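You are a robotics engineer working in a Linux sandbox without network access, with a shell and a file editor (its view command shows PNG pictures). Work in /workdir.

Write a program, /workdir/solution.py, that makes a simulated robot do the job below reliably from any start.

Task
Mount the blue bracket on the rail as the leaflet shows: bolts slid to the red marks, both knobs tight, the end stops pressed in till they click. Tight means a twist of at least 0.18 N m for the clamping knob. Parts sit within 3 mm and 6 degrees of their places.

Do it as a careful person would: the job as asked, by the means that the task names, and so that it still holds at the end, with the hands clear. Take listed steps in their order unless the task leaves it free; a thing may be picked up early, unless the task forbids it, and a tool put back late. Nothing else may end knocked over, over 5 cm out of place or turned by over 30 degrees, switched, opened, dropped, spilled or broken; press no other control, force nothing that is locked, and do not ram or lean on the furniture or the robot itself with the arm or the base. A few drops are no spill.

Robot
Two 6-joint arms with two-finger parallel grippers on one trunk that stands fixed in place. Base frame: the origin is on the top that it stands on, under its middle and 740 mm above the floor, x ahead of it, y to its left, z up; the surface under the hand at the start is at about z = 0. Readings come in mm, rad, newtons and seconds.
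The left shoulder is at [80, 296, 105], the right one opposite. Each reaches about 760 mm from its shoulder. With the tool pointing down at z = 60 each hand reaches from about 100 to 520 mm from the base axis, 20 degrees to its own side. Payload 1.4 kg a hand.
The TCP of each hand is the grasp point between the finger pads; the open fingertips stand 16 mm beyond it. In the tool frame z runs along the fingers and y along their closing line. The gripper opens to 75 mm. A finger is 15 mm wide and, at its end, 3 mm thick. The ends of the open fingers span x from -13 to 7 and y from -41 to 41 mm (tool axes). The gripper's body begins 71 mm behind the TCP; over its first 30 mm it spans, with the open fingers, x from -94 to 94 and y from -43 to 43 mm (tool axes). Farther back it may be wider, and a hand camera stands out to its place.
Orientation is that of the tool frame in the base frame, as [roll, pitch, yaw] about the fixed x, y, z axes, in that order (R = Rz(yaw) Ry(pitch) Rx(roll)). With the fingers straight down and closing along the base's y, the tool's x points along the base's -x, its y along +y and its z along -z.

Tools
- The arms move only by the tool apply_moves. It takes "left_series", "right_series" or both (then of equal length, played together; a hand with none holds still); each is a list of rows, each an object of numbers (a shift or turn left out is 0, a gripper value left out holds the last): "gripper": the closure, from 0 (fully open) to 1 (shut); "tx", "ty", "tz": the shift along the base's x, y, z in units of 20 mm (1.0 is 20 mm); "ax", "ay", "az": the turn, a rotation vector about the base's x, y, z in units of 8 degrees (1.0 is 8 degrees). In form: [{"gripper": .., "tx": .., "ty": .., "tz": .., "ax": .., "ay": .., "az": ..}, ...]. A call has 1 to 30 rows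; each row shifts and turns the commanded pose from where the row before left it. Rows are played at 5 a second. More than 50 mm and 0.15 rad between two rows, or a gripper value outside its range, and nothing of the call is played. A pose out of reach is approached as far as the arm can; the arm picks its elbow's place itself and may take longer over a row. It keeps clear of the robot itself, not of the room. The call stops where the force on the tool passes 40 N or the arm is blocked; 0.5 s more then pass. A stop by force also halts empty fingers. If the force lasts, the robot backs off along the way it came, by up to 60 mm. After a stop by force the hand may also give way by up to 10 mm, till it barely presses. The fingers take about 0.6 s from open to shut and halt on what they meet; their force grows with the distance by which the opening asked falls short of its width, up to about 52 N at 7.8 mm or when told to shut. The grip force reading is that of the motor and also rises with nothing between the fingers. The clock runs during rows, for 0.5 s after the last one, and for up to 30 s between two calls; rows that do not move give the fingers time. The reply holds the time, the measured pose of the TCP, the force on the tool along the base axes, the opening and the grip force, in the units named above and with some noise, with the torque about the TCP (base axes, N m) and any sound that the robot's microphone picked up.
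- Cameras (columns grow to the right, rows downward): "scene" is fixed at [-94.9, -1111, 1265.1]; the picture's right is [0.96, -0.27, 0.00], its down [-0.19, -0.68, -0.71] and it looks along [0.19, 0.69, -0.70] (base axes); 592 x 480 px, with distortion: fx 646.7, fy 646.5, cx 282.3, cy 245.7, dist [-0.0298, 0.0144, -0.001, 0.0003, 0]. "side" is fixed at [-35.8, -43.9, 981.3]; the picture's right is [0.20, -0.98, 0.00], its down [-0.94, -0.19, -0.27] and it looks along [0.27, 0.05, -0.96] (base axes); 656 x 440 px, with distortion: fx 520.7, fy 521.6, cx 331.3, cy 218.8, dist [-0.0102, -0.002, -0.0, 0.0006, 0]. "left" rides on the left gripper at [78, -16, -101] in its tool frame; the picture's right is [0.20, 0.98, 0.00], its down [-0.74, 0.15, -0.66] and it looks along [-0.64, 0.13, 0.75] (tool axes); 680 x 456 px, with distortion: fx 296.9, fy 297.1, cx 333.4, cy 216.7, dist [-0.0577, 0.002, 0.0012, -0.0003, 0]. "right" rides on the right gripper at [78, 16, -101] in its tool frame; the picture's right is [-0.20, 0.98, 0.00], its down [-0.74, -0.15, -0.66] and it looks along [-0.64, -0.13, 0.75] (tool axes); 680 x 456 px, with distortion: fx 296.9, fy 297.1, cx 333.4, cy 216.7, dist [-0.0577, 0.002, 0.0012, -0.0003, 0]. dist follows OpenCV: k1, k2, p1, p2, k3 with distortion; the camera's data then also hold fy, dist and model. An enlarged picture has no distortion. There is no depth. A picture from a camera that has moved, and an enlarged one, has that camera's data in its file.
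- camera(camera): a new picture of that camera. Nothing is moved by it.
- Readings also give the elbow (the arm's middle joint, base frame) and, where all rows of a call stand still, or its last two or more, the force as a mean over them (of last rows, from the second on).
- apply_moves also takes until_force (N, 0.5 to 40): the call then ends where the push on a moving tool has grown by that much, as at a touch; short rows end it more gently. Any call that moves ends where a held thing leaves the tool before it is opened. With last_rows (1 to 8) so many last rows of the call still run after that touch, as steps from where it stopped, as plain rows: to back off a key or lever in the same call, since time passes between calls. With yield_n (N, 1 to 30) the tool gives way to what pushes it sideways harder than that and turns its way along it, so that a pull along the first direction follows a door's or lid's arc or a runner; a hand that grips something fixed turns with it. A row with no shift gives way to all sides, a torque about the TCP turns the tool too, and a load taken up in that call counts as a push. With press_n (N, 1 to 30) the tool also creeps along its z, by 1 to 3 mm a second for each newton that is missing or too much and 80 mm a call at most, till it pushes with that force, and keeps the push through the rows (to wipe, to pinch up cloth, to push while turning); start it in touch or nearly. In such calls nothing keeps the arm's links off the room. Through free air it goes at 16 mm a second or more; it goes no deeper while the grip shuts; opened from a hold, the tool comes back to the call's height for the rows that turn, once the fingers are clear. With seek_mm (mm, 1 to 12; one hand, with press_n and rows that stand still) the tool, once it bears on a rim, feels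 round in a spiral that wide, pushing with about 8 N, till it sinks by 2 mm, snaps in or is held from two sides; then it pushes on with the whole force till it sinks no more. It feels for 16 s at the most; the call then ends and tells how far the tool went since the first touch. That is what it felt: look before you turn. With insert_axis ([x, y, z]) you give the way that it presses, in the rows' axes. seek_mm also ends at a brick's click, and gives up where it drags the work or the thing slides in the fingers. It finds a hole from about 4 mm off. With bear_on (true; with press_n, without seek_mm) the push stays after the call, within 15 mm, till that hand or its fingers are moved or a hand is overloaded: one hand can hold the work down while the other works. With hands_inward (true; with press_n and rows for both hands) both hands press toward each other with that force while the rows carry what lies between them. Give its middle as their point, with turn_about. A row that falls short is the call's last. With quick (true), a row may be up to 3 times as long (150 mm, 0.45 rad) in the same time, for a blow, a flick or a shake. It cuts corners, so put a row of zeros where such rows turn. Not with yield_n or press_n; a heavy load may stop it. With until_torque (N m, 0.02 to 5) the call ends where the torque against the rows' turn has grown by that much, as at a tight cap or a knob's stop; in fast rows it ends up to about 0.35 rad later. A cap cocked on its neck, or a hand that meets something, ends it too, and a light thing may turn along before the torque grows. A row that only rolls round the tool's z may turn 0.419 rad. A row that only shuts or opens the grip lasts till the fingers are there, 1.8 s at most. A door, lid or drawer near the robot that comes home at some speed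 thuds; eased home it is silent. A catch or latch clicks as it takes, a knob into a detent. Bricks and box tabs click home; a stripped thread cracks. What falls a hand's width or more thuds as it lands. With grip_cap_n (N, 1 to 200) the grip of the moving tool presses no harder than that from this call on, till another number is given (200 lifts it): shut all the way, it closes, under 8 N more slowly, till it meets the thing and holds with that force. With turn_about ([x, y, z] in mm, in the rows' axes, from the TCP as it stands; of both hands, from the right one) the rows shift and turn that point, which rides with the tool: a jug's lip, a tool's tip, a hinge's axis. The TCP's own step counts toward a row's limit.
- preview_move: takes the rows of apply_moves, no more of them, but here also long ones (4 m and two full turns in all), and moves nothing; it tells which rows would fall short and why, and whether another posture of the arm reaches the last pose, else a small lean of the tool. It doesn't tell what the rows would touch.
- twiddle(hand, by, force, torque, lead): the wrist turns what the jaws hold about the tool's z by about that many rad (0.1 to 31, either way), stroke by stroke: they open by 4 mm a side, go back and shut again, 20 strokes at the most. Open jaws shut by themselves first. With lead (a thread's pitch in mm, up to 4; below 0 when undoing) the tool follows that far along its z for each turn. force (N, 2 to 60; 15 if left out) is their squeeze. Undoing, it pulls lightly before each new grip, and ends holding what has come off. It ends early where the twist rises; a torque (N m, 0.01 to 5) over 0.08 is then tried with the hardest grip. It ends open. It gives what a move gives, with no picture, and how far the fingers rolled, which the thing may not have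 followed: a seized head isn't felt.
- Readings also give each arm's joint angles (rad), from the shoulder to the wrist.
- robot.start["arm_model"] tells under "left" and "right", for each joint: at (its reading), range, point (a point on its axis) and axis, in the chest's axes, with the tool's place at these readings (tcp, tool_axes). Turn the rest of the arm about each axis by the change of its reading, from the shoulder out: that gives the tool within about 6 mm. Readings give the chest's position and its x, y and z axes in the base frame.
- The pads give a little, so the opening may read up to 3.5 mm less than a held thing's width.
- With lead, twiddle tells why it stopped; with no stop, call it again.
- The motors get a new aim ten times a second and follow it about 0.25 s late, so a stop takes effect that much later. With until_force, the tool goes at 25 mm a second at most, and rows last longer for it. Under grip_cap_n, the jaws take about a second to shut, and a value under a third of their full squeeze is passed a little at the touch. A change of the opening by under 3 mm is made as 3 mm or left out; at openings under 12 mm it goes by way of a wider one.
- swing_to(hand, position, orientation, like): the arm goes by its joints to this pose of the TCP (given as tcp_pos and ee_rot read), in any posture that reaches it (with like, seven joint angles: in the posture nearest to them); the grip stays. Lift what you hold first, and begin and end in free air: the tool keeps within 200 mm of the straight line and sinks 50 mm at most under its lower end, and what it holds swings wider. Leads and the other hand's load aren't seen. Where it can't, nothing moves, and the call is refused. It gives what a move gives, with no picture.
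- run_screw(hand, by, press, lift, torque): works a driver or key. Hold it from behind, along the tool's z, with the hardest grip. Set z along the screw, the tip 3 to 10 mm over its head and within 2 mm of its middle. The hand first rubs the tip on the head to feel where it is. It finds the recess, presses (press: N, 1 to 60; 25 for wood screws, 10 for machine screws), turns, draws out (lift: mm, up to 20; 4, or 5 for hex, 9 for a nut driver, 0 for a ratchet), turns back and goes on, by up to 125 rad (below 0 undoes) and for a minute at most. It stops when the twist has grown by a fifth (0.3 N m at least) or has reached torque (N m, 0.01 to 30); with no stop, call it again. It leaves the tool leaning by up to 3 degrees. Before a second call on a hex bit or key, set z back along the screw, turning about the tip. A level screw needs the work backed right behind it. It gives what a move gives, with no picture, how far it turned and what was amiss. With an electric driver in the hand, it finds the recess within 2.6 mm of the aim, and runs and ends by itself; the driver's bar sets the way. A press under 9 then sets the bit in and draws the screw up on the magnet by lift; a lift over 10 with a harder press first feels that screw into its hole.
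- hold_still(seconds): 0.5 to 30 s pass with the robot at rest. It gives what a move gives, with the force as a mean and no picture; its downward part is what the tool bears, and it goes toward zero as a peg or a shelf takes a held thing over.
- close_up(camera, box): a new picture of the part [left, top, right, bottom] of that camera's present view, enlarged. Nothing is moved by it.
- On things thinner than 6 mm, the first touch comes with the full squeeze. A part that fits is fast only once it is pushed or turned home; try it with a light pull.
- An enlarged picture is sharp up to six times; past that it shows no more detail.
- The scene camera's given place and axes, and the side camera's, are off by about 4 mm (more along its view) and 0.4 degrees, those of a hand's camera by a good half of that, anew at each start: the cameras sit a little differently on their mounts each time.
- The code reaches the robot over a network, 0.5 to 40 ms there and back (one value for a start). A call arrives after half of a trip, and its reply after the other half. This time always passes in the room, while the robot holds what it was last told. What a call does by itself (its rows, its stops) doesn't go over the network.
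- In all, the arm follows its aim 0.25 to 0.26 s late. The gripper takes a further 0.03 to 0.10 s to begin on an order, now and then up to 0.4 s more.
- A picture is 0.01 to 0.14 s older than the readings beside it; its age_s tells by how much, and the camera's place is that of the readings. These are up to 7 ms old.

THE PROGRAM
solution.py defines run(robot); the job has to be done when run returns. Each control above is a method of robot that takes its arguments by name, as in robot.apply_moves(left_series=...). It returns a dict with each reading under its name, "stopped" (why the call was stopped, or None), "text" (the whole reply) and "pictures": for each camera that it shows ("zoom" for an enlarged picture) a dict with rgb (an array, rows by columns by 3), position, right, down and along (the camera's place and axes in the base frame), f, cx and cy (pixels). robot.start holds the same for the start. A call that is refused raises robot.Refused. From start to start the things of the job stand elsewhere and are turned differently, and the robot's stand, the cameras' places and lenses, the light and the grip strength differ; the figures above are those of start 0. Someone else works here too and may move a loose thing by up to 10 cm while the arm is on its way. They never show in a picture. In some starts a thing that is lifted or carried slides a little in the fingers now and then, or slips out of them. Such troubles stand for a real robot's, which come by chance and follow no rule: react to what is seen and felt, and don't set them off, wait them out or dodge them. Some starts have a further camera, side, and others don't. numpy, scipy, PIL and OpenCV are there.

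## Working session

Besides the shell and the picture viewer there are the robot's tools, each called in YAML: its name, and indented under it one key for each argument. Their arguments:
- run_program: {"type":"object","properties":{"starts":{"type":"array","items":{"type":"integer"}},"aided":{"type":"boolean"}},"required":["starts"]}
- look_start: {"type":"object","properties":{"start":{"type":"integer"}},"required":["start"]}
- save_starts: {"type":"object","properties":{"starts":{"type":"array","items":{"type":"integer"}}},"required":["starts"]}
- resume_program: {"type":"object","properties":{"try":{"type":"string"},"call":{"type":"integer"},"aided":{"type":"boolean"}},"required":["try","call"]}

Start 0 reads:
clock: 0.0
left_tcp_pos: [387.2, 220.0, 129.5]
left_ee_rot: [-3.128, 0.0, 3.135]
left_wrist_force: [0.1, 0.0, -0.2]
left_ft_torque: [-0.01, -0.02, 0.05]
left_width: 75.0
left_grip_force: 0.1
left_joint angles: [0.208, 0.422, 0.0, 1.295, 1.422, 1.559, 0.199]
left_elbow: [185.0, 273.9, 346.0]
right_tcp_pos: [395.6, -293.9, 127.7]
right_ee_rot: [3.13, -0.014, 3.135]
right_wrist_force: [0.3, 0.2, -0.1]
right_ft_torque: [0.01, -0.02, 0.01]
right_width: 75.0
right_grip_force: 0.1
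right_joint angles: [0.01, 0.436, 0.0, 1.283, 1.436, 1.559, 0.016]
right_elbow: [191.9, -299.1, 343.9]
chest position: [0.0, 0.1, 105.2]
chest axes: [[1.0, 0.0, 0.0], [0.0, 1.0, 0.0], [0.0, 0.0, 1.0]]
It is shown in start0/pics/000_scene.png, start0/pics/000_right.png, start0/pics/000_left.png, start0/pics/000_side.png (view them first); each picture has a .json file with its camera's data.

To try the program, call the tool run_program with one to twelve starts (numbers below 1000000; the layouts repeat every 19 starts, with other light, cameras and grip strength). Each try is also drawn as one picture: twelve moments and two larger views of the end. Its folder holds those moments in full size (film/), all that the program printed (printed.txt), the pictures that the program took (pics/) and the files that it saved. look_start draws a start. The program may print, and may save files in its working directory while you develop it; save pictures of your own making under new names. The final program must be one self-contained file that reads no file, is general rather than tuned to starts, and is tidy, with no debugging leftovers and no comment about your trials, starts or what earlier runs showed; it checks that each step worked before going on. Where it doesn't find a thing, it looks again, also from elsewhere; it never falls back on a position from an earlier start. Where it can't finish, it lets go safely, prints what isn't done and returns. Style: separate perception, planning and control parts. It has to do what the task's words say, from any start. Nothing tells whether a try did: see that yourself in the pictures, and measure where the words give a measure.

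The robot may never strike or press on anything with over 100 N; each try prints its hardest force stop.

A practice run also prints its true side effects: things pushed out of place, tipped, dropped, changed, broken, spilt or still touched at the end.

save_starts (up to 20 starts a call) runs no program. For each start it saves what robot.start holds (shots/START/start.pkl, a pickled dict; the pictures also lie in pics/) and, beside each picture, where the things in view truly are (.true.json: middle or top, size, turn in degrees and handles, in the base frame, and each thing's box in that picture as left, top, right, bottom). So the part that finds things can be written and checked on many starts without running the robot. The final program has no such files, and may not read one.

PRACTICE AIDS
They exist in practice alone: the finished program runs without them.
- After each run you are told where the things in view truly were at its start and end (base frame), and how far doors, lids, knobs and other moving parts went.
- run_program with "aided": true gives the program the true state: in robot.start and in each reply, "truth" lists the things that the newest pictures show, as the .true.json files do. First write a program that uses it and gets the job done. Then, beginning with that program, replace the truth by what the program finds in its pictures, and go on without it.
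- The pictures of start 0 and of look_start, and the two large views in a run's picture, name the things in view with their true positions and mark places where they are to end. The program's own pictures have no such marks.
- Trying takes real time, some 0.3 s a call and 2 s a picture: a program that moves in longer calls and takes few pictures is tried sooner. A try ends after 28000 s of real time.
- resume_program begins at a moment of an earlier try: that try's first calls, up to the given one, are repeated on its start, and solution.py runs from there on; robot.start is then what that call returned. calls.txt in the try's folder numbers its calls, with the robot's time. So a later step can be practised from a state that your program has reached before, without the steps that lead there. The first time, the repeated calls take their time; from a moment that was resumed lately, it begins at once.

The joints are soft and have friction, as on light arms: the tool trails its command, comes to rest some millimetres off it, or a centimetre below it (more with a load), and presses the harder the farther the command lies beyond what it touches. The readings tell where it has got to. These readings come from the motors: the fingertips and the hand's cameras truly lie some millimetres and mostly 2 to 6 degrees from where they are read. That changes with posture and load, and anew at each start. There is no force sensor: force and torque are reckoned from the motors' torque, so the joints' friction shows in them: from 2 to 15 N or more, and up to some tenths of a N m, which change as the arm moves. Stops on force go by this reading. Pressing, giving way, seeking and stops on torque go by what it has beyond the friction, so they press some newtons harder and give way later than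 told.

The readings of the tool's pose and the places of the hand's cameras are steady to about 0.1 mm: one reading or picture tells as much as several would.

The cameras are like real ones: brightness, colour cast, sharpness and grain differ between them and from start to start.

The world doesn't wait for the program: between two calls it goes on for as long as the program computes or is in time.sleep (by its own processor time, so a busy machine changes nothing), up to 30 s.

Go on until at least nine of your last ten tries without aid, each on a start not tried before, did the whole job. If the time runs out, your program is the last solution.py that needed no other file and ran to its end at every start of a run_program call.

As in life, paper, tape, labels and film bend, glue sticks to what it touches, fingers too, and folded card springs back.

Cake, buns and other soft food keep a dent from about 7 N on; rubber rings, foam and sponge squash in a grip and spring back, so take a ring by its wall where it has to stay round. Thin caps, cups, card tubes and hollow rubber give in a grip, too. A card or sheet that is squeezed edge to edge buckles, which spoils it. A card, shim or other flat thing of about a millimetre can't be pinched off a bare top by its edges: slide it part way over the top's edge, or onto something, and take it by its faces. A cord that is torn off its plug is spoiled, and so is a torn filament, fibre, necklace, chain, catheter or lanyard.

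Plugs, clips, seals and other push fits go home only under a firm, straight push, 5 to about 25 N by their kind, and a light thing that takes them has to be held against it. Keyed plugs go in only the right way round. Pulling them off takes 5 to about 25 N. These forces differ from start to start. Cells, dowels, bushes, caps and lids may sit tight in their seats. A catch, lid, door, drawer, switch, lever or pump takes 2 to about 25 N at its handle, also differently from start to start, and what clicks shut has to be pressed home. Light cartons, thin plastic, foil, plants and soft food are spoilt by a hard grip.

```bash
cd /workdir; ls -laR . | head -50; nproc; free -g; python3 -c "import cv2, scipy, numpy; print(cv2.__version__, scipy.__version__, numpy.__version__)"; python3 --version
```

```text
.:
total 16
drwxr-xr-x  4 agent agent 4096 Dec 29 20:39 .
drwxr-xr-x 22 root  root  4096 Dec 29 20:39 ..
drwxr-xr-x  2 agent agent 4096 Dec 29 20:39 pics
drwxr-xr-x  3 agent agent 4096 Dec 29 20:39 start0

./pics:
total 8
drwxr-xr-x 2 agent agent 4096 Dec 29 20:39 .
drwxr-xr-x 4 agent agent 4096 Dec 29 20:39 ..

./start0:
total 12
drwxr-xr-x 3 agent agent 4096 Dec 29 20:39 .
drwxr-xr-x 4 agent agent 4096 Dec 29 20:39 ..
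drwxr-xr-x 2 agent agent 4096 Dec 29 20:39 pics

./start0/pics:
total 1608
drwxr-xr-x 2 agent agent   4096 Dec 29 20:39 .
drwxr-xr-x 3 agent agent   4096 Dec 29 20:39 ..
-rw-r--r-- 1 agent agent    273 Jan  1  1970 000_left.json
-rw-r--r-- 1 agent agent 364134 Jan  1  1970 000_left.png
-rw-r--r-- 1 agent agent    275 Jan  1  1970 000_right.json
-rw-r--r-- 1 agent agent 450047 Jan  1  1970 000_right.png
-rw-r--r-- 1 agent agent    275 Jan  1  1970 000_scene.json
-rw-r--r-- 1 agent agent 429080 Jan  1  1970 000_scene.png
-rw-r--r-- 1 agent agent    271 Jan  1  1970 000_side.json
-rw-r--r-- 1 agent agent 373532 Jan  1  1970 000_side.png
2
               total        used        free      shared  buff/cache   available
Mem:               3           0           3           0           0           3
Swap:              0           0           0
4.12.0 1.16.1 2.3.5
Python 3.13.15
```

View /workdir/start0/pics/000_scene.png

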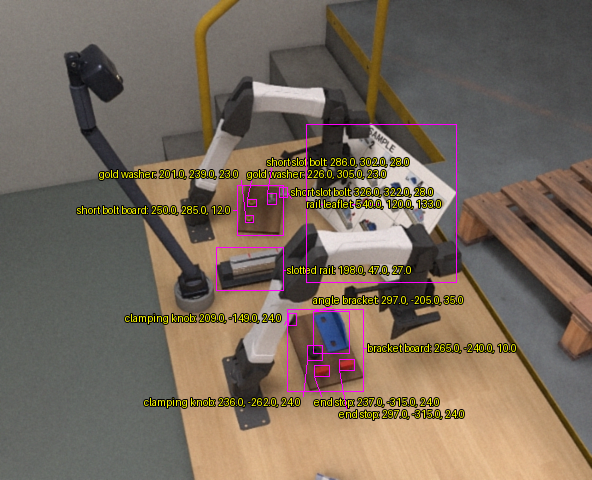

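View /workdir/start0/pics/000_right.png

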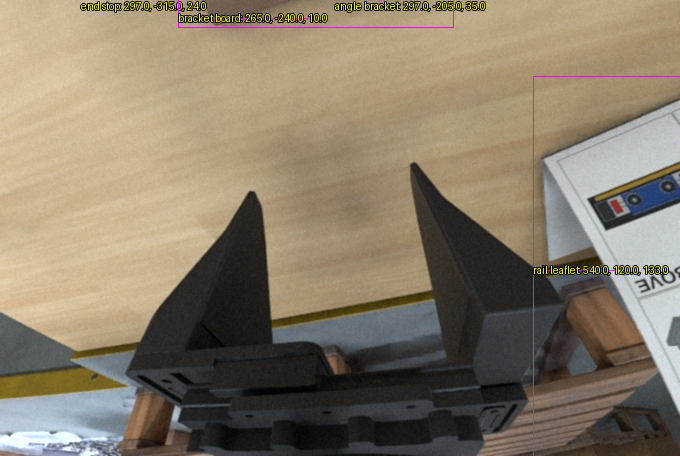

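View /workdir/start0/pics/000_left.png

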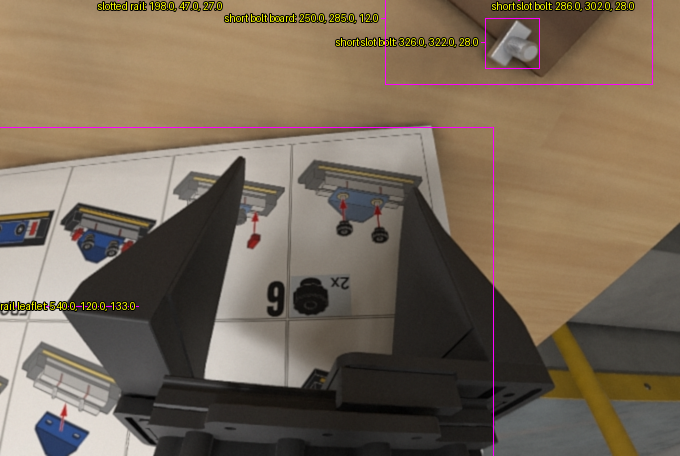

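View /workdir/start0/pics/000_side.png

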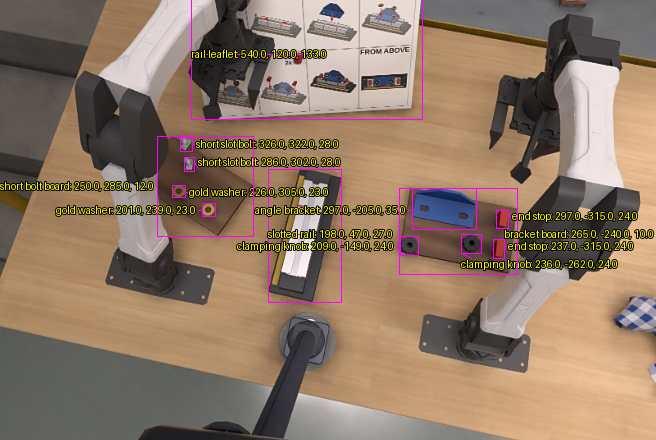

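save_starts:
  starts: [0,1,2,3,4,5,6,7,8,9,10,11,12,13,14,15,16,17,18]

```text
shots/0: start.pkl, pics/000_scene.true.json, pics/000_right.true.json, pics/000_left.true.json, pics/000_side.true.json
shots/1: start.pkl, pics/000_scene.true.json, pics/000_right.true.json, pics/000_left.true.json, pics/000_side.true.json
shots/2: start.pkl, pics/000_scene.true.json, pics/000_right.true.json, pics/000_left.true.json, pics/000_side.true.json
shots/3: start.pkl, pics/000_scene.true.json, pics/000_right.true.json, pics/000_left.true.json, pics/000_side.true.json
shots/4: start.pkl, pics/000_scene.true.json, pics/000_right.true.json, pics/000_left.true.json, pics/000_side.true.json
shots/5: start.pkl, pics/000_scene.true.json, pics/000_right.true.json, pics/000_left.true.json, pics/000_side.true.json
shots/6: start.pkl, pics/000_scene.true.json, pics/000_right.true.json, pics/000_left.true.json, pics/000_side.true.json
shots/7: start.pkl, pics/000_scene.true.json, pics/000_right.true.json, pics/000_left.true.json, pics/000_side.true.json
shots/8: start.pkl, pics/000_scene.true.json, pics/000_right.true.json, pics/000_left.true.json, pics/000_side.true.json
shots/9: start.pkl, pics/000_scene.true.json, pics/000_right.true.json, pics/000_left.true.json, pics/000_side.true.json
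shots/10: start.pkl, pics/000_scene.true.json, pics/000_right.true.json, pics/000_left.true.json, pics/000_side.true.json
shots/11: start.pkl, pics/000_scene.true.json, pics/000_right.true.json, pics/000_left.true.json, pics/000_side.true.json
shots/12: start.pkl, pics/000_scene.true.json, pics/000_right.true.json, pics/000_left.true.json, pics/000_side.true.json
shots/13: start.pkl, pics/000_scene.true.json, pics/000_right.true.json, pics/000_left.true.json, pics/000_side.true.json
shots/14: start.pkl, pics/000_scene.true.json, pics/000_right.true.json, pics/000_left.true.json, pics/000_side.true.json
shots/15: start.pkl, pics/000_scene.true.json, pics/000_right.true.json, pics/000_left.true.json, pics/000_side.true.json
shots/16: start.pkl, pics/000_scene.true.json, pics/000_right.true.json, pics/000_left.true.json, pics/000_side.true.json
shots/17: start.pkl, pics/000_scene.true.json, pics/000_right.true.json, pics/000_left.true.json, pics/000_side.true.json
shots/18: start.pkl, pics/000_scene.true.json, pics/000_right.true.json, pics/000_left.true.json, pics/000_side.true.json
```

```bash
cd /workdir; cat start0/pics/*.json; ls -R shots | head -40
```

```text
{"position": [308.6, 205.4, 230.5], "right": [-0.196, 0.9805, -0.0134], "down": [0.7385, 0.1565, 0.6558], "along": [0.6452, 0.1187, -0.7547], "f": 296.9, "cx": 333.4, "cy": 216.7, "fy": 297.1, "dist": [-0.0577, 0.002, 0.0012, -0.0003, 0], "model": "radial", "age_s": 0.035}{"position": [318.4, -278.9, 229.7], "right": [0.2086, 0.9779, 0.0093], "down": [0.7448, -0.1651, 0.6465], "along": [0.6337, -0.1279, -0.7629], "f": 296.9, "cx": 333.4, "cy": 216.7, "fy": 297.1, "dist": [-0.0577, 0.002, 0.0012, -0.0003, 0], "model": "radial", "age_s": 0.031}{"position": [-94.9, -1111.0, 1265.1], "right": [0.9628, -0.2703, 0.0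], "down": [-0.1895, -0.6751, -0.713], "along": [0.1927, 0.6865, -0.7012], "f": 646.7, "cx": 282.3, "cy": 245.7, "fy": 646.5, "dist": [-0.0298, 0.0144, -0.001, 0.0003, 0], "model": "radial", "age_s": 0.111}{"position": [-35.8, -43.9, 981.3], "right": [0.2019, -0.9794, 0.0], "down": [-0.9426, -0.1943, -0.2717], "along": [0.2661, 0.0549, -0.9624], "f": 520.7, "cx": 331.3, "cy": 218.8, "fy": 521.6, "dist": [-0.0102, -0.002, -0.0, 0.0006, 0], "model": "radial", "age_s": 0.074}shots:
0
1
10
11
12
13
14
15
16
17
18
2
3
4
5
6
7
8
9

shots/0:
pics
start.pkl

shots/0/pics:
000_left.json
000_left.png
000_left.true.json
000_right.json
000_right.png
000_right.true.json
000_scene.json
000_scene.png
000_scene.true.json
000_side.json
000_side.png
000_side.true.json

shots/1:
```

```bash
cd /workdir; cat shots/0/pics/000_side.true.json; echo; python3 -c "
import pickle, numpy as np
d=pickle.load(open('shots/0/start.pkl','rb'))
def show(x,ind=0):
    for k,v in x.items():
        if isinstance(v,dict):
            print(' '*ind+k+':'); show(v,ind+2)
        elif isinstance(v,np.ndarray) and v.size>20: print(' '*ind+k,v.shape,v.dtype)
        else: print(' '*ind+k,repr(v))
show(d)
"
```

```text
{"time_s": 0.0, "things": [{"name": "slotted rail", "centre": [198.0, 47.0, 27.0], "size": [250.0, 85.0, 54.0], "yaw": 179.0, "tilt": 0, "foot_top_z": [0.0, 54.0], "box": [268, 169, 341, 302]}, {"name": "angle bracket", "centre": [297.0, -205.0, 35.0], "size": [116.0, 52.0, 46.0], "yaw": -90.0, "tilt": 0, "foot_top_z": [12.0, 58.0], "box": [412, 188, 476, 229]}, {"name": "short slot bolt", "centre": [326.0, 322.0, 28.0], "size": [13.0, 24.0, 32.0], "yaw": 74.0, "tilt": 0, "foot_top_z": [12.0, 44.0], "box": [180, 137, 192, 151]}, {"name": "gold washer", "centre": [226.0, 305.0, 23.0], "size": [25.0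, 24.0, 4.0], "yaw": -111.0, "tilt": 0, "foot_top_z": [21.0, 25.0], "box": [172, 185, 185, 197]}, {"name": "short slot bolt", "centre": [286.0, 302.0, 28.0], "size": [13.0, 24.0, 32.0], "yaw": -78.0, "tilt": 0, "foot_top_z": [12.0, 44.0], "box": [184, 157, 194, 171]}, {"name": "gold washer", "centre": [201.0, 239.0, 23.0], "size": [25.0, 24.0, 4.0], "yaw": -111.0, "tilt": 0, "foot_top_z": [21.0, 25.0], "box": [202, 203, 215, 216]}, {"name": "clamping knob", "centre": [209.0, -149.0, 24.0], "size": [32.0, 32.0, 24.0], "yaw": -54.0, "tilt": 0, "foot_top_z": [12.0, 36.0], "box": [400, 236, 418, 255]}, {"name": "end stop", "centre": [237.0, -315.0, 24.0], "size": [14.0, 32.0, 22.0], "yaw": -90.0, "tilt": 0, "foot_top_z": [13.0, 35.0], "box": [493, 239, 504, 258]}, {"name": "clamping knob", "centre": [236.0, -262.0, 24.0], "size": [32.0, 32.0, 24.0], "yaw": 109.0, "tilt": 0, "foot_top_z": [12.0, 36.0], "box": [461, 234, 481, 253]}, {"name": "end stop", "centre": [297.0, -315.0, 24.0], "size": [14.0, 32.0, 22.0], "yaw": -90.0, "tilt": 0, "foot_top_z": [13.0, 35.0], "box": [496, 210, 508, 228]}, {"name": "rail leaflet", "centre": [540.0, 120.0, 133.0], "size": [420.0, 193.0, 265.0], "yaw": -74.0, "tilt": 0, "foot_top_z": [0.0, 265.0], "box": [191, -8, 422, 119]}, {"name": "bracket board", "centre": [265.0, -240.0, 10.0], "size": [210.0, 130.0, 20.0], "yaw": -90.0, "tilt": 0, "foot_top_z": [0.0, 20.0], "box": [399, 188, 517, 274]}, {"name": "short bolt board", "centre": [250.0, 285.0, 12.0], "size": [200.0, 120.0, 24.0], "yaw": -111.0, "tilt": 0, "foot_top_z": [0.0, 24.0], "box": [157, 136, 253, 236]}]}
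stopped None
text 'clock: 0.0\nleft_tcp_pos: [387.2, 220.0, 129.5]\nleft_ee_rot: [-3.128, 0.0, 3.135]\nleft_wrist_force: [0.1, 0.0, -0.2]\nleft_ft_torque: [-0.01, -0.02, 0.05]\nleft_width: 75.0\nleft_grip_force: 0.1\nleft_joint angles: [0.208, 0.422, 0.0, 1.295, 1.422, 1.559, 0.199]\nleft_elbow: [185.0, 273.9, 346.0]\nright_tcp_pos: [395.6, -293.9, 127.7]\nright_ee_rot: [3.13, -0.014, 3.135]\nright_wrist_force: [0.3, 0.2, -0.1]\nright_ft_torque: [0.01, -0.02, 0.01]\nright_width: 75.0\nright_grip_force: 0.1\nright_joint angles: [0.01, 0.436, 0.0, 1.283, 1.436, 1.559, 0.016]\nright_elbow: [191.9, -299.1, 343.9]\nchest position: [0.0, 0.1, 105.2]\nchest axes: [[1.0, 0.0, 0.0], [0.0, 1.0, 0.0], [0.0, 0.0, 1.0]]'
clock 0.0
left_tcp_pos [387.2, 220.0, 129.5]
left_ee_rot [-3.128, 0.0, 3.135]
left_wrist_force [0.1, 0.0, -0.2]
left_ft_torque [-0.01, -0.02, 0.05]
left_width 75.0
left_grip_force 0.1
left_joint angles [0.208, 0.422, 0.0, 1.295, 1.422, 1.559, 0.199]
left_elbow [185.0, 273.9, 346.0]
right_tcp_pos [395.6, -293.9, 127.7]
right_ee_rot [3.13, -0.014, 3.135]
right_wrist_force [0.3, 0.2, -0.1]
right_ft_torque [0.01, -0.02, 0.01]
right_width 75.0
right_grip_force 0.1
right_joint angles [0.01, 0.436, 0.0, 1.283, 1.436, 1.559, 0.016]
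right_elbow [191.9, -299.1, 343.9]
chest position [0.0, 0.1, 105.2]
chest axes [[1.0, 0.0, 0.0], [0.0, 1.0, 0.0], [0.0, 0.0, 1.0]]
pictures:
  scene:
    position array([  -94.9, -1111. ,  1265.1])
    right array([ 0.9628, -0.2703,  0.    ])
    down array([-0.1895, -0.6751, -0.713 ])
    along array([ 0.1927,  0.6865, -0.7012])
    f 646.7
    cx 282.3
    cy 245.7
    fy 646.5
    dist array([-0.0298,  0.0144, -0.001 ,  0.0003,  0.    ])
    model 'radial'
    age_s 0.111
    rgb (480, 592, 3) uint8
  right:
    position array([ 318.4, -278.9,  229.7])
    right array([0.2086, 0.9779, 0.0093])
    down array([ 0.7448, -0.1651,  0.6465])
    along array([ 0.6337, -0.1279, -0.7629])
    f 296.9
    cx 333.4
    cy 216.7
    fy 297.1
    dist array([-0.0577,  0.002 ,  0.0012, -0.0003,  0.    ])
    model 'radial'
    age_s 0.031
    rgb (456, 680, 3) uint8
  left:
    position array([308.6, 205.4, 230.5])
    right array([-0.196 ,  0.9805, -0.0134])
    down array([0.7385, 0.1565, 0.6558])
    along array([ 0.6452,  0.1187, -0.7547])
    f 296.9
    cx 333.4
    cy 216.7
    fy 297.1
    dist array([-0.0577,  0.002 ,  0.0012, -0.0003,  0.    ])
    model 'radial'
    age_s 0.035
    rgb (456, 680, 3) uint8
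  side:
    position array([-35.8, -43.9, 981.3])
    right array([ 0.2019, -0.9794,  0.    ])
    down array([-0.9426, -0.1943, -0.2717])
    along array([ 0.2661,  0.0549, -0.9624])
    f 520.7
    cx 331.3
    cy 218.8
    fy 521.6
    dist array([-0.0102, -0.002 , -0.    ,  0.0006,  0.    ])
    model 'radial'
    age_s 0.074
    rgb (440, 656, 3) uint8
arm_model:
  left:
    at [0.20735, 0.4222, 0.0, 1.29451, 1.42227, 1.55788, 0.19967]
    range [[-2.58309, 3.01942], [-1.53589, 2.05949], [0.0, 0.0], [0.03491, 3.05433], [-1.53589, 1.53589], [0.03491, 3.10669], [-2.05949, 2.05949]]
    point [[60.0, 300.0, -40.9], [79.6, 295.9, 0.0], [79.6, 295.9, 0.0], [185.4, 273.6, 240.9], [431.2, 221.9, 264.6], [470.0, 213.7, 190.7], [431.3, 221.4, 155.3]]
    axis [[0.0, 0.0, -1.0], [0.2059, 0.9786, 0.0], [0.0, 0.0, 0.0], [0.2059, 0.9786, 0.0], [0.2059, 0.9786, 0.0], [0.9786, -0.2059, 0.0025], [0.0003, 0.0132, 0.9999]]
    slides [False, False, False, False, False, False, False]
    tcp [387.3, 220.0, 24.3]
    tool_axes [[-1.0, 0.0077, 0.0002], [0.0077, 0.9999, -0.0132], [-0.0003, -0.0132, -0.9999]]
  right:
    at [0.0096, 0.43686, 0.0, 1.28229, 1.43571, 1.55858, 0.01606]
    range [[-2.58309, 3.01942], [-1.53589, 2.05949], [0.0, 0.0], [0.03491, 3.05433], [-1.53589, 1.53589], [0.03491, 3.10669], [-2.05949, 2.05949]]
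    point [[60.0, -300.0, -40.9], [80.0, -299.8, 0.0], [80.0, -299.8, 0.0], [191.7, -298.7, 239.2], [442.9, -296.3, 262.4], [481.4, -295.9, 187.9], [441.4, -295.9, 153.1]]
    axis [[0.0, 0.0, 1.0], [-0.0097, 1.0, 0.0], [0.0, 0.0, 0.0], [-0.0097, 1.0, 0.0], [-0.0097, 1.0, 0.0], [-0.9999, -0.0097, 0.0133], [-0.0134, 0.012, -0.9998]]
    slides [False, False, False, False, False, False, False]
    tcp [395.7, -294.0, 22.7]
    tool_axes [[-0.9999, 0.0063, 0.0135], [0.0065, 0.9999, 0.0119], [-0.0134, 0.012, -0.9998]]
```

```bash
cd /workdir; python3 -c "
import json,glob,os
for s in range(19):
    things={}
    cams=[]
    for f in sorted(glob.glob(f'shots/{s}/pics/*.true.json')):
        cams.append(os.path.basename(f)[4:-10])
        for t in json.load(open(f))['things']:
            things[(t['name'],tuple(t['centre']))]=t
    print('== start',s,cams)
    for k in sorted(things):
        t=things[k]
        print('   %-18s'%t['name'],t['centre'],t['size'],t['yaw'],t['tilt'],t['foot_top_z'], {k:v for k,v in t.items() if k not in ('name','centre','size','yaw','tilt','foot_top_z','box')})
"
```

```text
== start 0 ['left', 'right', 'scene', 'side']
   angle bracket      [297.0, -205.0, 35.0] [116.0, 52.0, 46.0] -90.0 0 [12.0, 58.0] {}
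   bracket board      [265.0, -240.0, 10.0] [210.0, 130.0, 20.0] -90.0 0 [0.0, 20.0] {}
   clamping knob      [209.0, -149.0, 24.0] [32.0, 32.0, 24.0] -54.0 0 [12.0, 36.0] {}
   clamping knob      [236.0, -262.0, 24.0] [32.0, 32.0, 24.0] 109.0 0 [12.0, 36.0] {}
   end stop           [237.0, -315.0, 24.0] [14.0, 32.0, 22.0] -90.0 0 [13.0, 35.0] {}
   end stop           [297.0, -315.0, 24.0] [14.0, 32.0, 22.0] -90.0 0 [13.0, 35.0] {}
   gold washer        [201.0, 239.0, 23.0] [25.0, 24.0, 4.0] -111.0 0 [21.0, 25.0] {}
   gold washer        [226.0, 305.0, 23.0] [25.0, 24.0, 4.0] -111.0 0 [21.0, 25.0] {}
   rail leaflet       [540.0, 120.0, 133.0] [420.0, 193.0, 265.0] -74.0 0 [0.0, 265.0] {}
   short bolt board   [250.0, 285.0, 12.0] [200.0, 120.0, 24.0] -111.0 0 [0.0, 24.0] {}
   short slot bolt    [286.0, 302.0, 28.0] [13.0, 24.0, 32.0] -78.0 0 [12.0, 44.0] {}
   short slot bolt    [326.0, 322.0, 28.0] [13.0, 24.0, 32.0] 74.0 0 [12.0, 44.0] {}
   slotted rail       [198.0, 47.0, 27.0] [250.0, 85.0, 54.0] 179.0 0 [0.0, 54.0] {}
== start 1 ['left', 'right', 'scene', 'side']
   angle bracket      [343.0, -158.0, 33.0] [116.0, 52.0, 46.0] -172.0 10 [0.0, 66.0] {}
   bracket board      [265.0, -240.0, 10.0] [210.0, 130.0, 20.0] -90.0 0 [0.0, 20.0] {}
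   clamping knob      [217.0, -176.0, 24.0] [32.0, 32.0, 24.0] -108.0 0 [12.0, 36.0] {}
   clamping knob      [225.0, -239.0, 24.0] [32.0, 32.0, 24.0] -90.0 0 [12.0, 36.0] {}
   end stop           [237.0, -315.0, 24.0] [14.0, 32.0, 22.0] -90.0 0 [13.0, 35.0] {}
   end stop           [338.0, -326.0, 15.0] [14.0, 32.0, 22.0] 0.0 71 [-2.0, 32.0] {}
   gold washer        [210.0, 230.0, 23.0] [25.0, 24.0, 4.0] -98.0 0 [21.0, 25.0] {}
   gold washer        [220.0, 299.0, 23.0] [25.0, 24.0, 4.0] -98.0 0 [21.0, 25.0] {}
   rail leaflet       [556.0, 114.0, 133.0] [420.0, 193.0, 265.0] -80.0 0 [0.0, 265.0] {}
   short bolt board   [248.0, 285.0, 12.0] [200.0, 120.0, 24.0] -98.0 0 [0.0, 24.0] {}
   short slot bolt    [288.0, 154.0, 6.0] [13.0, 24.0, 32.0] -84.0 94 [-2.0, 13.0] {}
   short slot bolt    [305.0, 405.0, 6.0] [13.0, 24.0, 32.0] -90.0 94 [-2.0, 13.0] {}
   slotted rail       [213.0, -6.0, 27.0] [250.0, 85.0, 54.0] -28.0 0 [0.0, 54.0] {}
== start 2 ['left', 'right', 'scene', 'side']
   angle bracket      [297.0, -205.0, 35.0] [116.0, 52.0, 46.0] -90.0 0 [12.0, 58.0] {}
   bracket board      [265.0, -240.0, 10.0] [210.0, 130.0, 20.0] -90.0 0 [0.0, 20.0] {}
   clamping knob      [142.0, -172.0, 14.0] [32.0, 32.0, 24.0] -173.0 64 [-11.0, 40.0] {}
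   clamping knob      [207.0, -214.0, 24.0] [32.0, 32.0, 24.0] -65.0 0 [12.0, 36.0] {}
   end stop           [237.0, -315.0, 24.0] [14.0, 32.0, 22.0] -90.0 0 [13.0, 35.0] {}
   end stop           [297.0, -315.0, 24.0] [14.0, 32.0, 22.0] -90.0 0 [13.0, 35.0] {}
   gold washer        [208.0, 250.0, 23.0] [25.0, 24.0, 4.0] -106.0 0 [21.0, 25.0] {}
   gold washer        [227.0, 318.0, 23.0] [25.0, 24.0, 4.0] -106.0 0 [21.0, 25.0] {}
   rail leaflet       [514.0, 116.0, 133.0] [420.0, 193.0, 265.0] -96.0 0 [0.0, 265.0] {}
   short bolt board   [253.0, 300.0, 12.0] [200.0, 120.0, 24.0] -106.0 0 [0.0, 24.0] {}
   short slot bolt    [284.0, 217.0, 28.0] [13.0, 24.0, 32.0] 81.0 0 [12.0, 44.0] {}
   short slot bolt    [355.0, 305.0, 6.0] [13.0, 24.0, 32.0] 163.0 94 [-2.0, 13.0] {}
   slotted rail       [234.0, -8.0, 27.0] [250.0, 85.0, 54.0] 5.0 0 [0.0, 54.0] {}
== start 3 ['left', 'right', 'scene', 'side']
   angle bracket      [309.0, -262.0, 35.0] [116.0, 52.0, 46.0] 70.0 0 [12.0, 58.0] {}
   bracket board      [265.0, -290.0, 10.0] [210.0, 130.0, 20.0] -90.0 0 [0.0, 20.0] {}
   clamping knob      [214.0, -203.0, 24.0] [32.0, 32.0, 24.0] 82.0 0 [12.0, 36.0] {}
   clamping knob      [225.0, -289.0, 24.0] [32.0, 32.0, 24.0] -90.0 0 [12.0, 36.0] {}
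   end stop           [237.0, -365.0, 24.0] [14.0, 32.0, 22.0] -90.0 0 [13.0, 35.0] {}
   end stop           [297.0, -365.0, 24.0] [14.0, 32.0, 22.0] -90.0 0 [13.0, 35.0] {}
   gold washer        [250.0, 263.0, 23.0] [25.0, 24.0, 4.0] -86.0 0 [21.0, 25.0] {}
   gold washer        [256.0, 193.0, 23.0] [25.0, 24.0, 4.0] -86.0 0 [21.0, 25.0] {}
   rail leaflet       [484.0, 14.0, 133.0] [420.0, 193.0, 265.0] -95.0 0 [0.0, 265.0] {}
   short bolt board   [281.0, 256.0, 12.0] [200.0, 120.0, 24.0] -86.0 0 [0.0, 24.0] {}
   short slot bolt    [221.0, 319.0, 28.0] [13.0, 24.0, 32.0] 136.0 0 [12.0, 44.0] {}
   short slot bolt    [270.0, 327.0, 28.0] [13.0, 24.0, 32.0] 173.0 0 [12.0, 44.0] {}
   slotted rail       [203.0, -20.0, 27.0] [250.0, 85.0, 54.0] -11.0 0 [0.0, 54.0] {}
== start 4 ['left', 'right', 'scene', 'side']
   angle bracket      [297.0, -266.0, 35.0] [116.0, 52.0, 46.0] -74.0 0 [12.0, 58.0] {}
   bracket board      [265.0, -290.0, 10.0] [210.0, 130.0, 20.0] -90.0 0 [0.0, 20.0] {}
   clamping knob      [223.0, -329.0, 24.0] [32.0, 32.0, 24.0] -94.0 0 [12.0, 36.0] {}
   clamping knob      [225.0, -221.0, 24.0] [32.0, 32.0, 24.0] -90.0 0 [12.0, 36.0] {}
   end stop           [237.0, -365.0, 24.0] [14.0, 32.0, 22.0] -90.0 0 [13.0, 35.0] {}
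   end stop           [297.0, -365.0, 24.0] [14.0, 32.0, 22.0] -90.0 0 [13.0, 35.0] {}
   gold washer        [253.0, 203.0, 23.0] [25.0, 24.0, 4.0] -69.0 0 [21.0, 25.0] {}
   gold washer        [277.0, 138.0, 23.0] [25.0, 24.0, 4.0] -69.0 0 [21.0, 25.0] {}
   rail leaflet       [544.0, -28.0, 133.0] [420.0, 193.0, 265.0] -91.0 0 [0.0, 265.0] {}
   short bolt board   [284.0, 204.0, 12.0] [200.0, 120.0, 24.0] -69.0 0 [0.0, 24.0] {}
   short slot bolt    [232.0, 291.0, 28.0] [13.0, 24.0, 32.0] -147.0 0 [12.0, 44.0] {}
   short slot bolt    [299.0, 272.0, 28.0] [13.0, 24.0, 32.0] 23.0 0 [12.0, 44.0] {}
   slotted rail       [240.0, 21.0, 27.0] [250.0, 85.0, 54.0] 176.0 0 [0.0, 54.0] {}
== start 5 ['left', 'right', 'scene', 'side']
   angle bracket      [338.0, -167.0, 34.0] [116.0, 52.0, 46.0] -2.0 11 [0.0, 68.0] {}
   bracket board      [265.0, -240.0, 10.0] [210.0, 130.0, 20.0] -90.0 0 [0.0, 20.0] {}
   clamping knob      [225.0, -239.0, 24.0] [32.0, 32.0, 24.0] -90.0 0 [12.0, 36.0] {}
   clamping knob      [230.0, -183.0, 24.0] [32.0, 32.0, 24.0] 83.0 0 [12.0, 36.0] {}
   end stop           [237.0, -315.0, 24.0] [14.0, 32.0, 22.0] -90.0 0 [13.0, 35.0] {}
   end stop           [297.0, -315.0, 24.0] [14.0, 32.0, 22.0] -90.0 0 [13.0, 35.0] {}
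   gold washer        [219.0, 251.0, 23.0] [25.0, 24.0, 4.0] -99.0 0 [21.0, 25.0] {}
   gold washer        [230.0, 320.0, 23.0] [25.0, 24.0, 4.0] -99.0 0 [21.0, 25.0] {}
   rail leaflet       [518.0, 116.0, 133.0] [420.0, 193.0, 265.0] -106.0 0 [0.0, 265.0] {}
   short bolt board   [258.0, 306.0, 12.0] [200.0, 120.0, 24.0] -99.0 0 [0.0, 24.0] {}
   short slot bolt    [217.0, 372.0, 28.0] [13.0, 24.0, 32.0] 31.0 0 [12.0, 44.0] {}
   short slot bolt    [255.0, 206.0, 28.0] [13.0, 24.0, 32.0] 153.0 0 [12.0, 44.0] {}
   slotted rail       [215.0, 2.0, 27.0] [250.0, 85.0, 54.0] -17.0 0 [0.0, 54.0] {}
== start 6 ['left', 'right', 'scene', 'side']
   angle bracket      [332.0, -296.0, 35.0] [116.0, 52.0, 46.0] -134.0 12 [0.0, 70.0] {}
   bracket board      [265.0, -340.0, 10.0] [210.0, 130.0, 20.0] -90.0 0 [0.0, 20.0] {}
   clamping knob      [225.0, -271.0, 24.0] [32.0, 32.0, 24.0] -90.0 0 [12.0, 36.0] {}
   clamping knob      [227.0, -354.0, 24.0] [32.0, 32.0, 24.0] -81.0 0 [12.0, 36.0] {}
   end stop           [237.0, -415.0, 24.0] [14.0, 32.0, 22.0] -90.0 0 [13.0, 35.0] {}
   end stop           [297.0, -415.0, 24.0] [14.0, 32.0, 22.0] -90.0 0 [13.0, 35.0] {}
   gold washer        [236.0, 180.0, 23.0] [25.0, 24.0, 4.0] -74.0 0 [21.0, 25.0] {}
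   gold washer        [255.0, 113.0, 23.0] [25.0, 24.0, 4.0] -74.0 0 [21.0, 25.0] {}
   rail leaflet       [555.0, -87.0, 133.0] [420.0, 193.0, 265.0] -84.0 0 [0.0, 265.0] {}
   short bolt board   [268.0, 179.0, 12.0] [200.0, 120.0, 24.0] -74.0 0 [0.0, 24.0] {}
   short slot bolt    [202.0, 232.0, 28.0] [13.0, 24.0, 32.0] -101.0 0 [12.0, 44.0] {}
   short slot bolt    [247.0, 306.0, 6.0] [13.0, 24.0, 32.0] -49.0 94 [-2.0, 13.0] {}
   slotted rail       [268.0, -78.0, 27.0] [250.0, 85.0, 54.0] 149.0 0 [0.0, 54.0] {}
== start 7 ['left', 'right', 'scene', 'side']
   angle bracket      [297.0, -205.0, 35.0] [116.0, 52.0, 46.0] -90.0 0 [12.0, 58.0] {}
   bracket board      [265.0, -240.0, 10.0] [210.0, 130.0, 20.0] -90.0 0 [0.0, 20.0] {}
   clamping knob      [225.0, -171.0, 24.0] [32.0, 32.0, 24.0] -90.0 0 [12.0, 36.0] {}
   clamping knob      [238.0, -260.0, 24.0] [32.0, 32.0, 24.0] -114.0 0 [12.0, 36.0] {}
   end stop           [237.0, -315.0, 24.0] [14.0, 32.0, 22.0] -90.0 0 [13.0, 35.0] {}
   end stop           [297.0, -315.0, 24.0] [14.0, 32.0, 22.0] -90.0 0 [13.0, 35.0] {}
   gold washer        [209.0, 323.0, 23.0] [25.0, 24.0, 4.0] -67.0 0 [21.0, 25.0] {}
   gold washer        [236.0, 258.0, 23.0] [25.0, 24.0, 4.0] -67.0 0 [21.0, 25.0] {}
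   rail leaflet       [542.0, 110.0, 133.0] [420.0, 193.0, 265.0] -103.0 0 [0.0, 265.0] {}
   short bolt board   [241.0, 325.0, 12.0] [200.0, 120.0, 24.0] -67.0 0 [0.0, 24.0] {}
   short slot bolt    [266.0, 323.0, 28.0] [13.0, 24.0, 32.0] -173.0 0 [12.0, 44.0] {}
   short slot bolt    [339.0, 339.0, 9.0] [13.0, 24.0, 32.0] -73.0 107 [-7.0, 25.0] {}
   slotted rail       [192.0, -2.0, 27.0] [250.0, 85.0, 54.0] -40.0 0 [0.0, 54.0] {}
== start 8 ['left', 'right', 'scene', 'side']
   angle bracket      [296.0, -122.0, 35.0] [116.0, 52.0, 46.0] -91.0 0 [12.0, 58.0] {}Traceback (most recent call last):
  File "<string>", line 13, in <module>
    print('   %-18s'%t['name'],t['centre'],t['size'],t['yaw'],t['tilt'],t['foot_top_z'], {k:v for k,v in t.items() if k not in ('name','centre','size','yaw','tilt','foot_top_z','box')})
                                           ~^^^^^^^^
KeyError: 'size'
```

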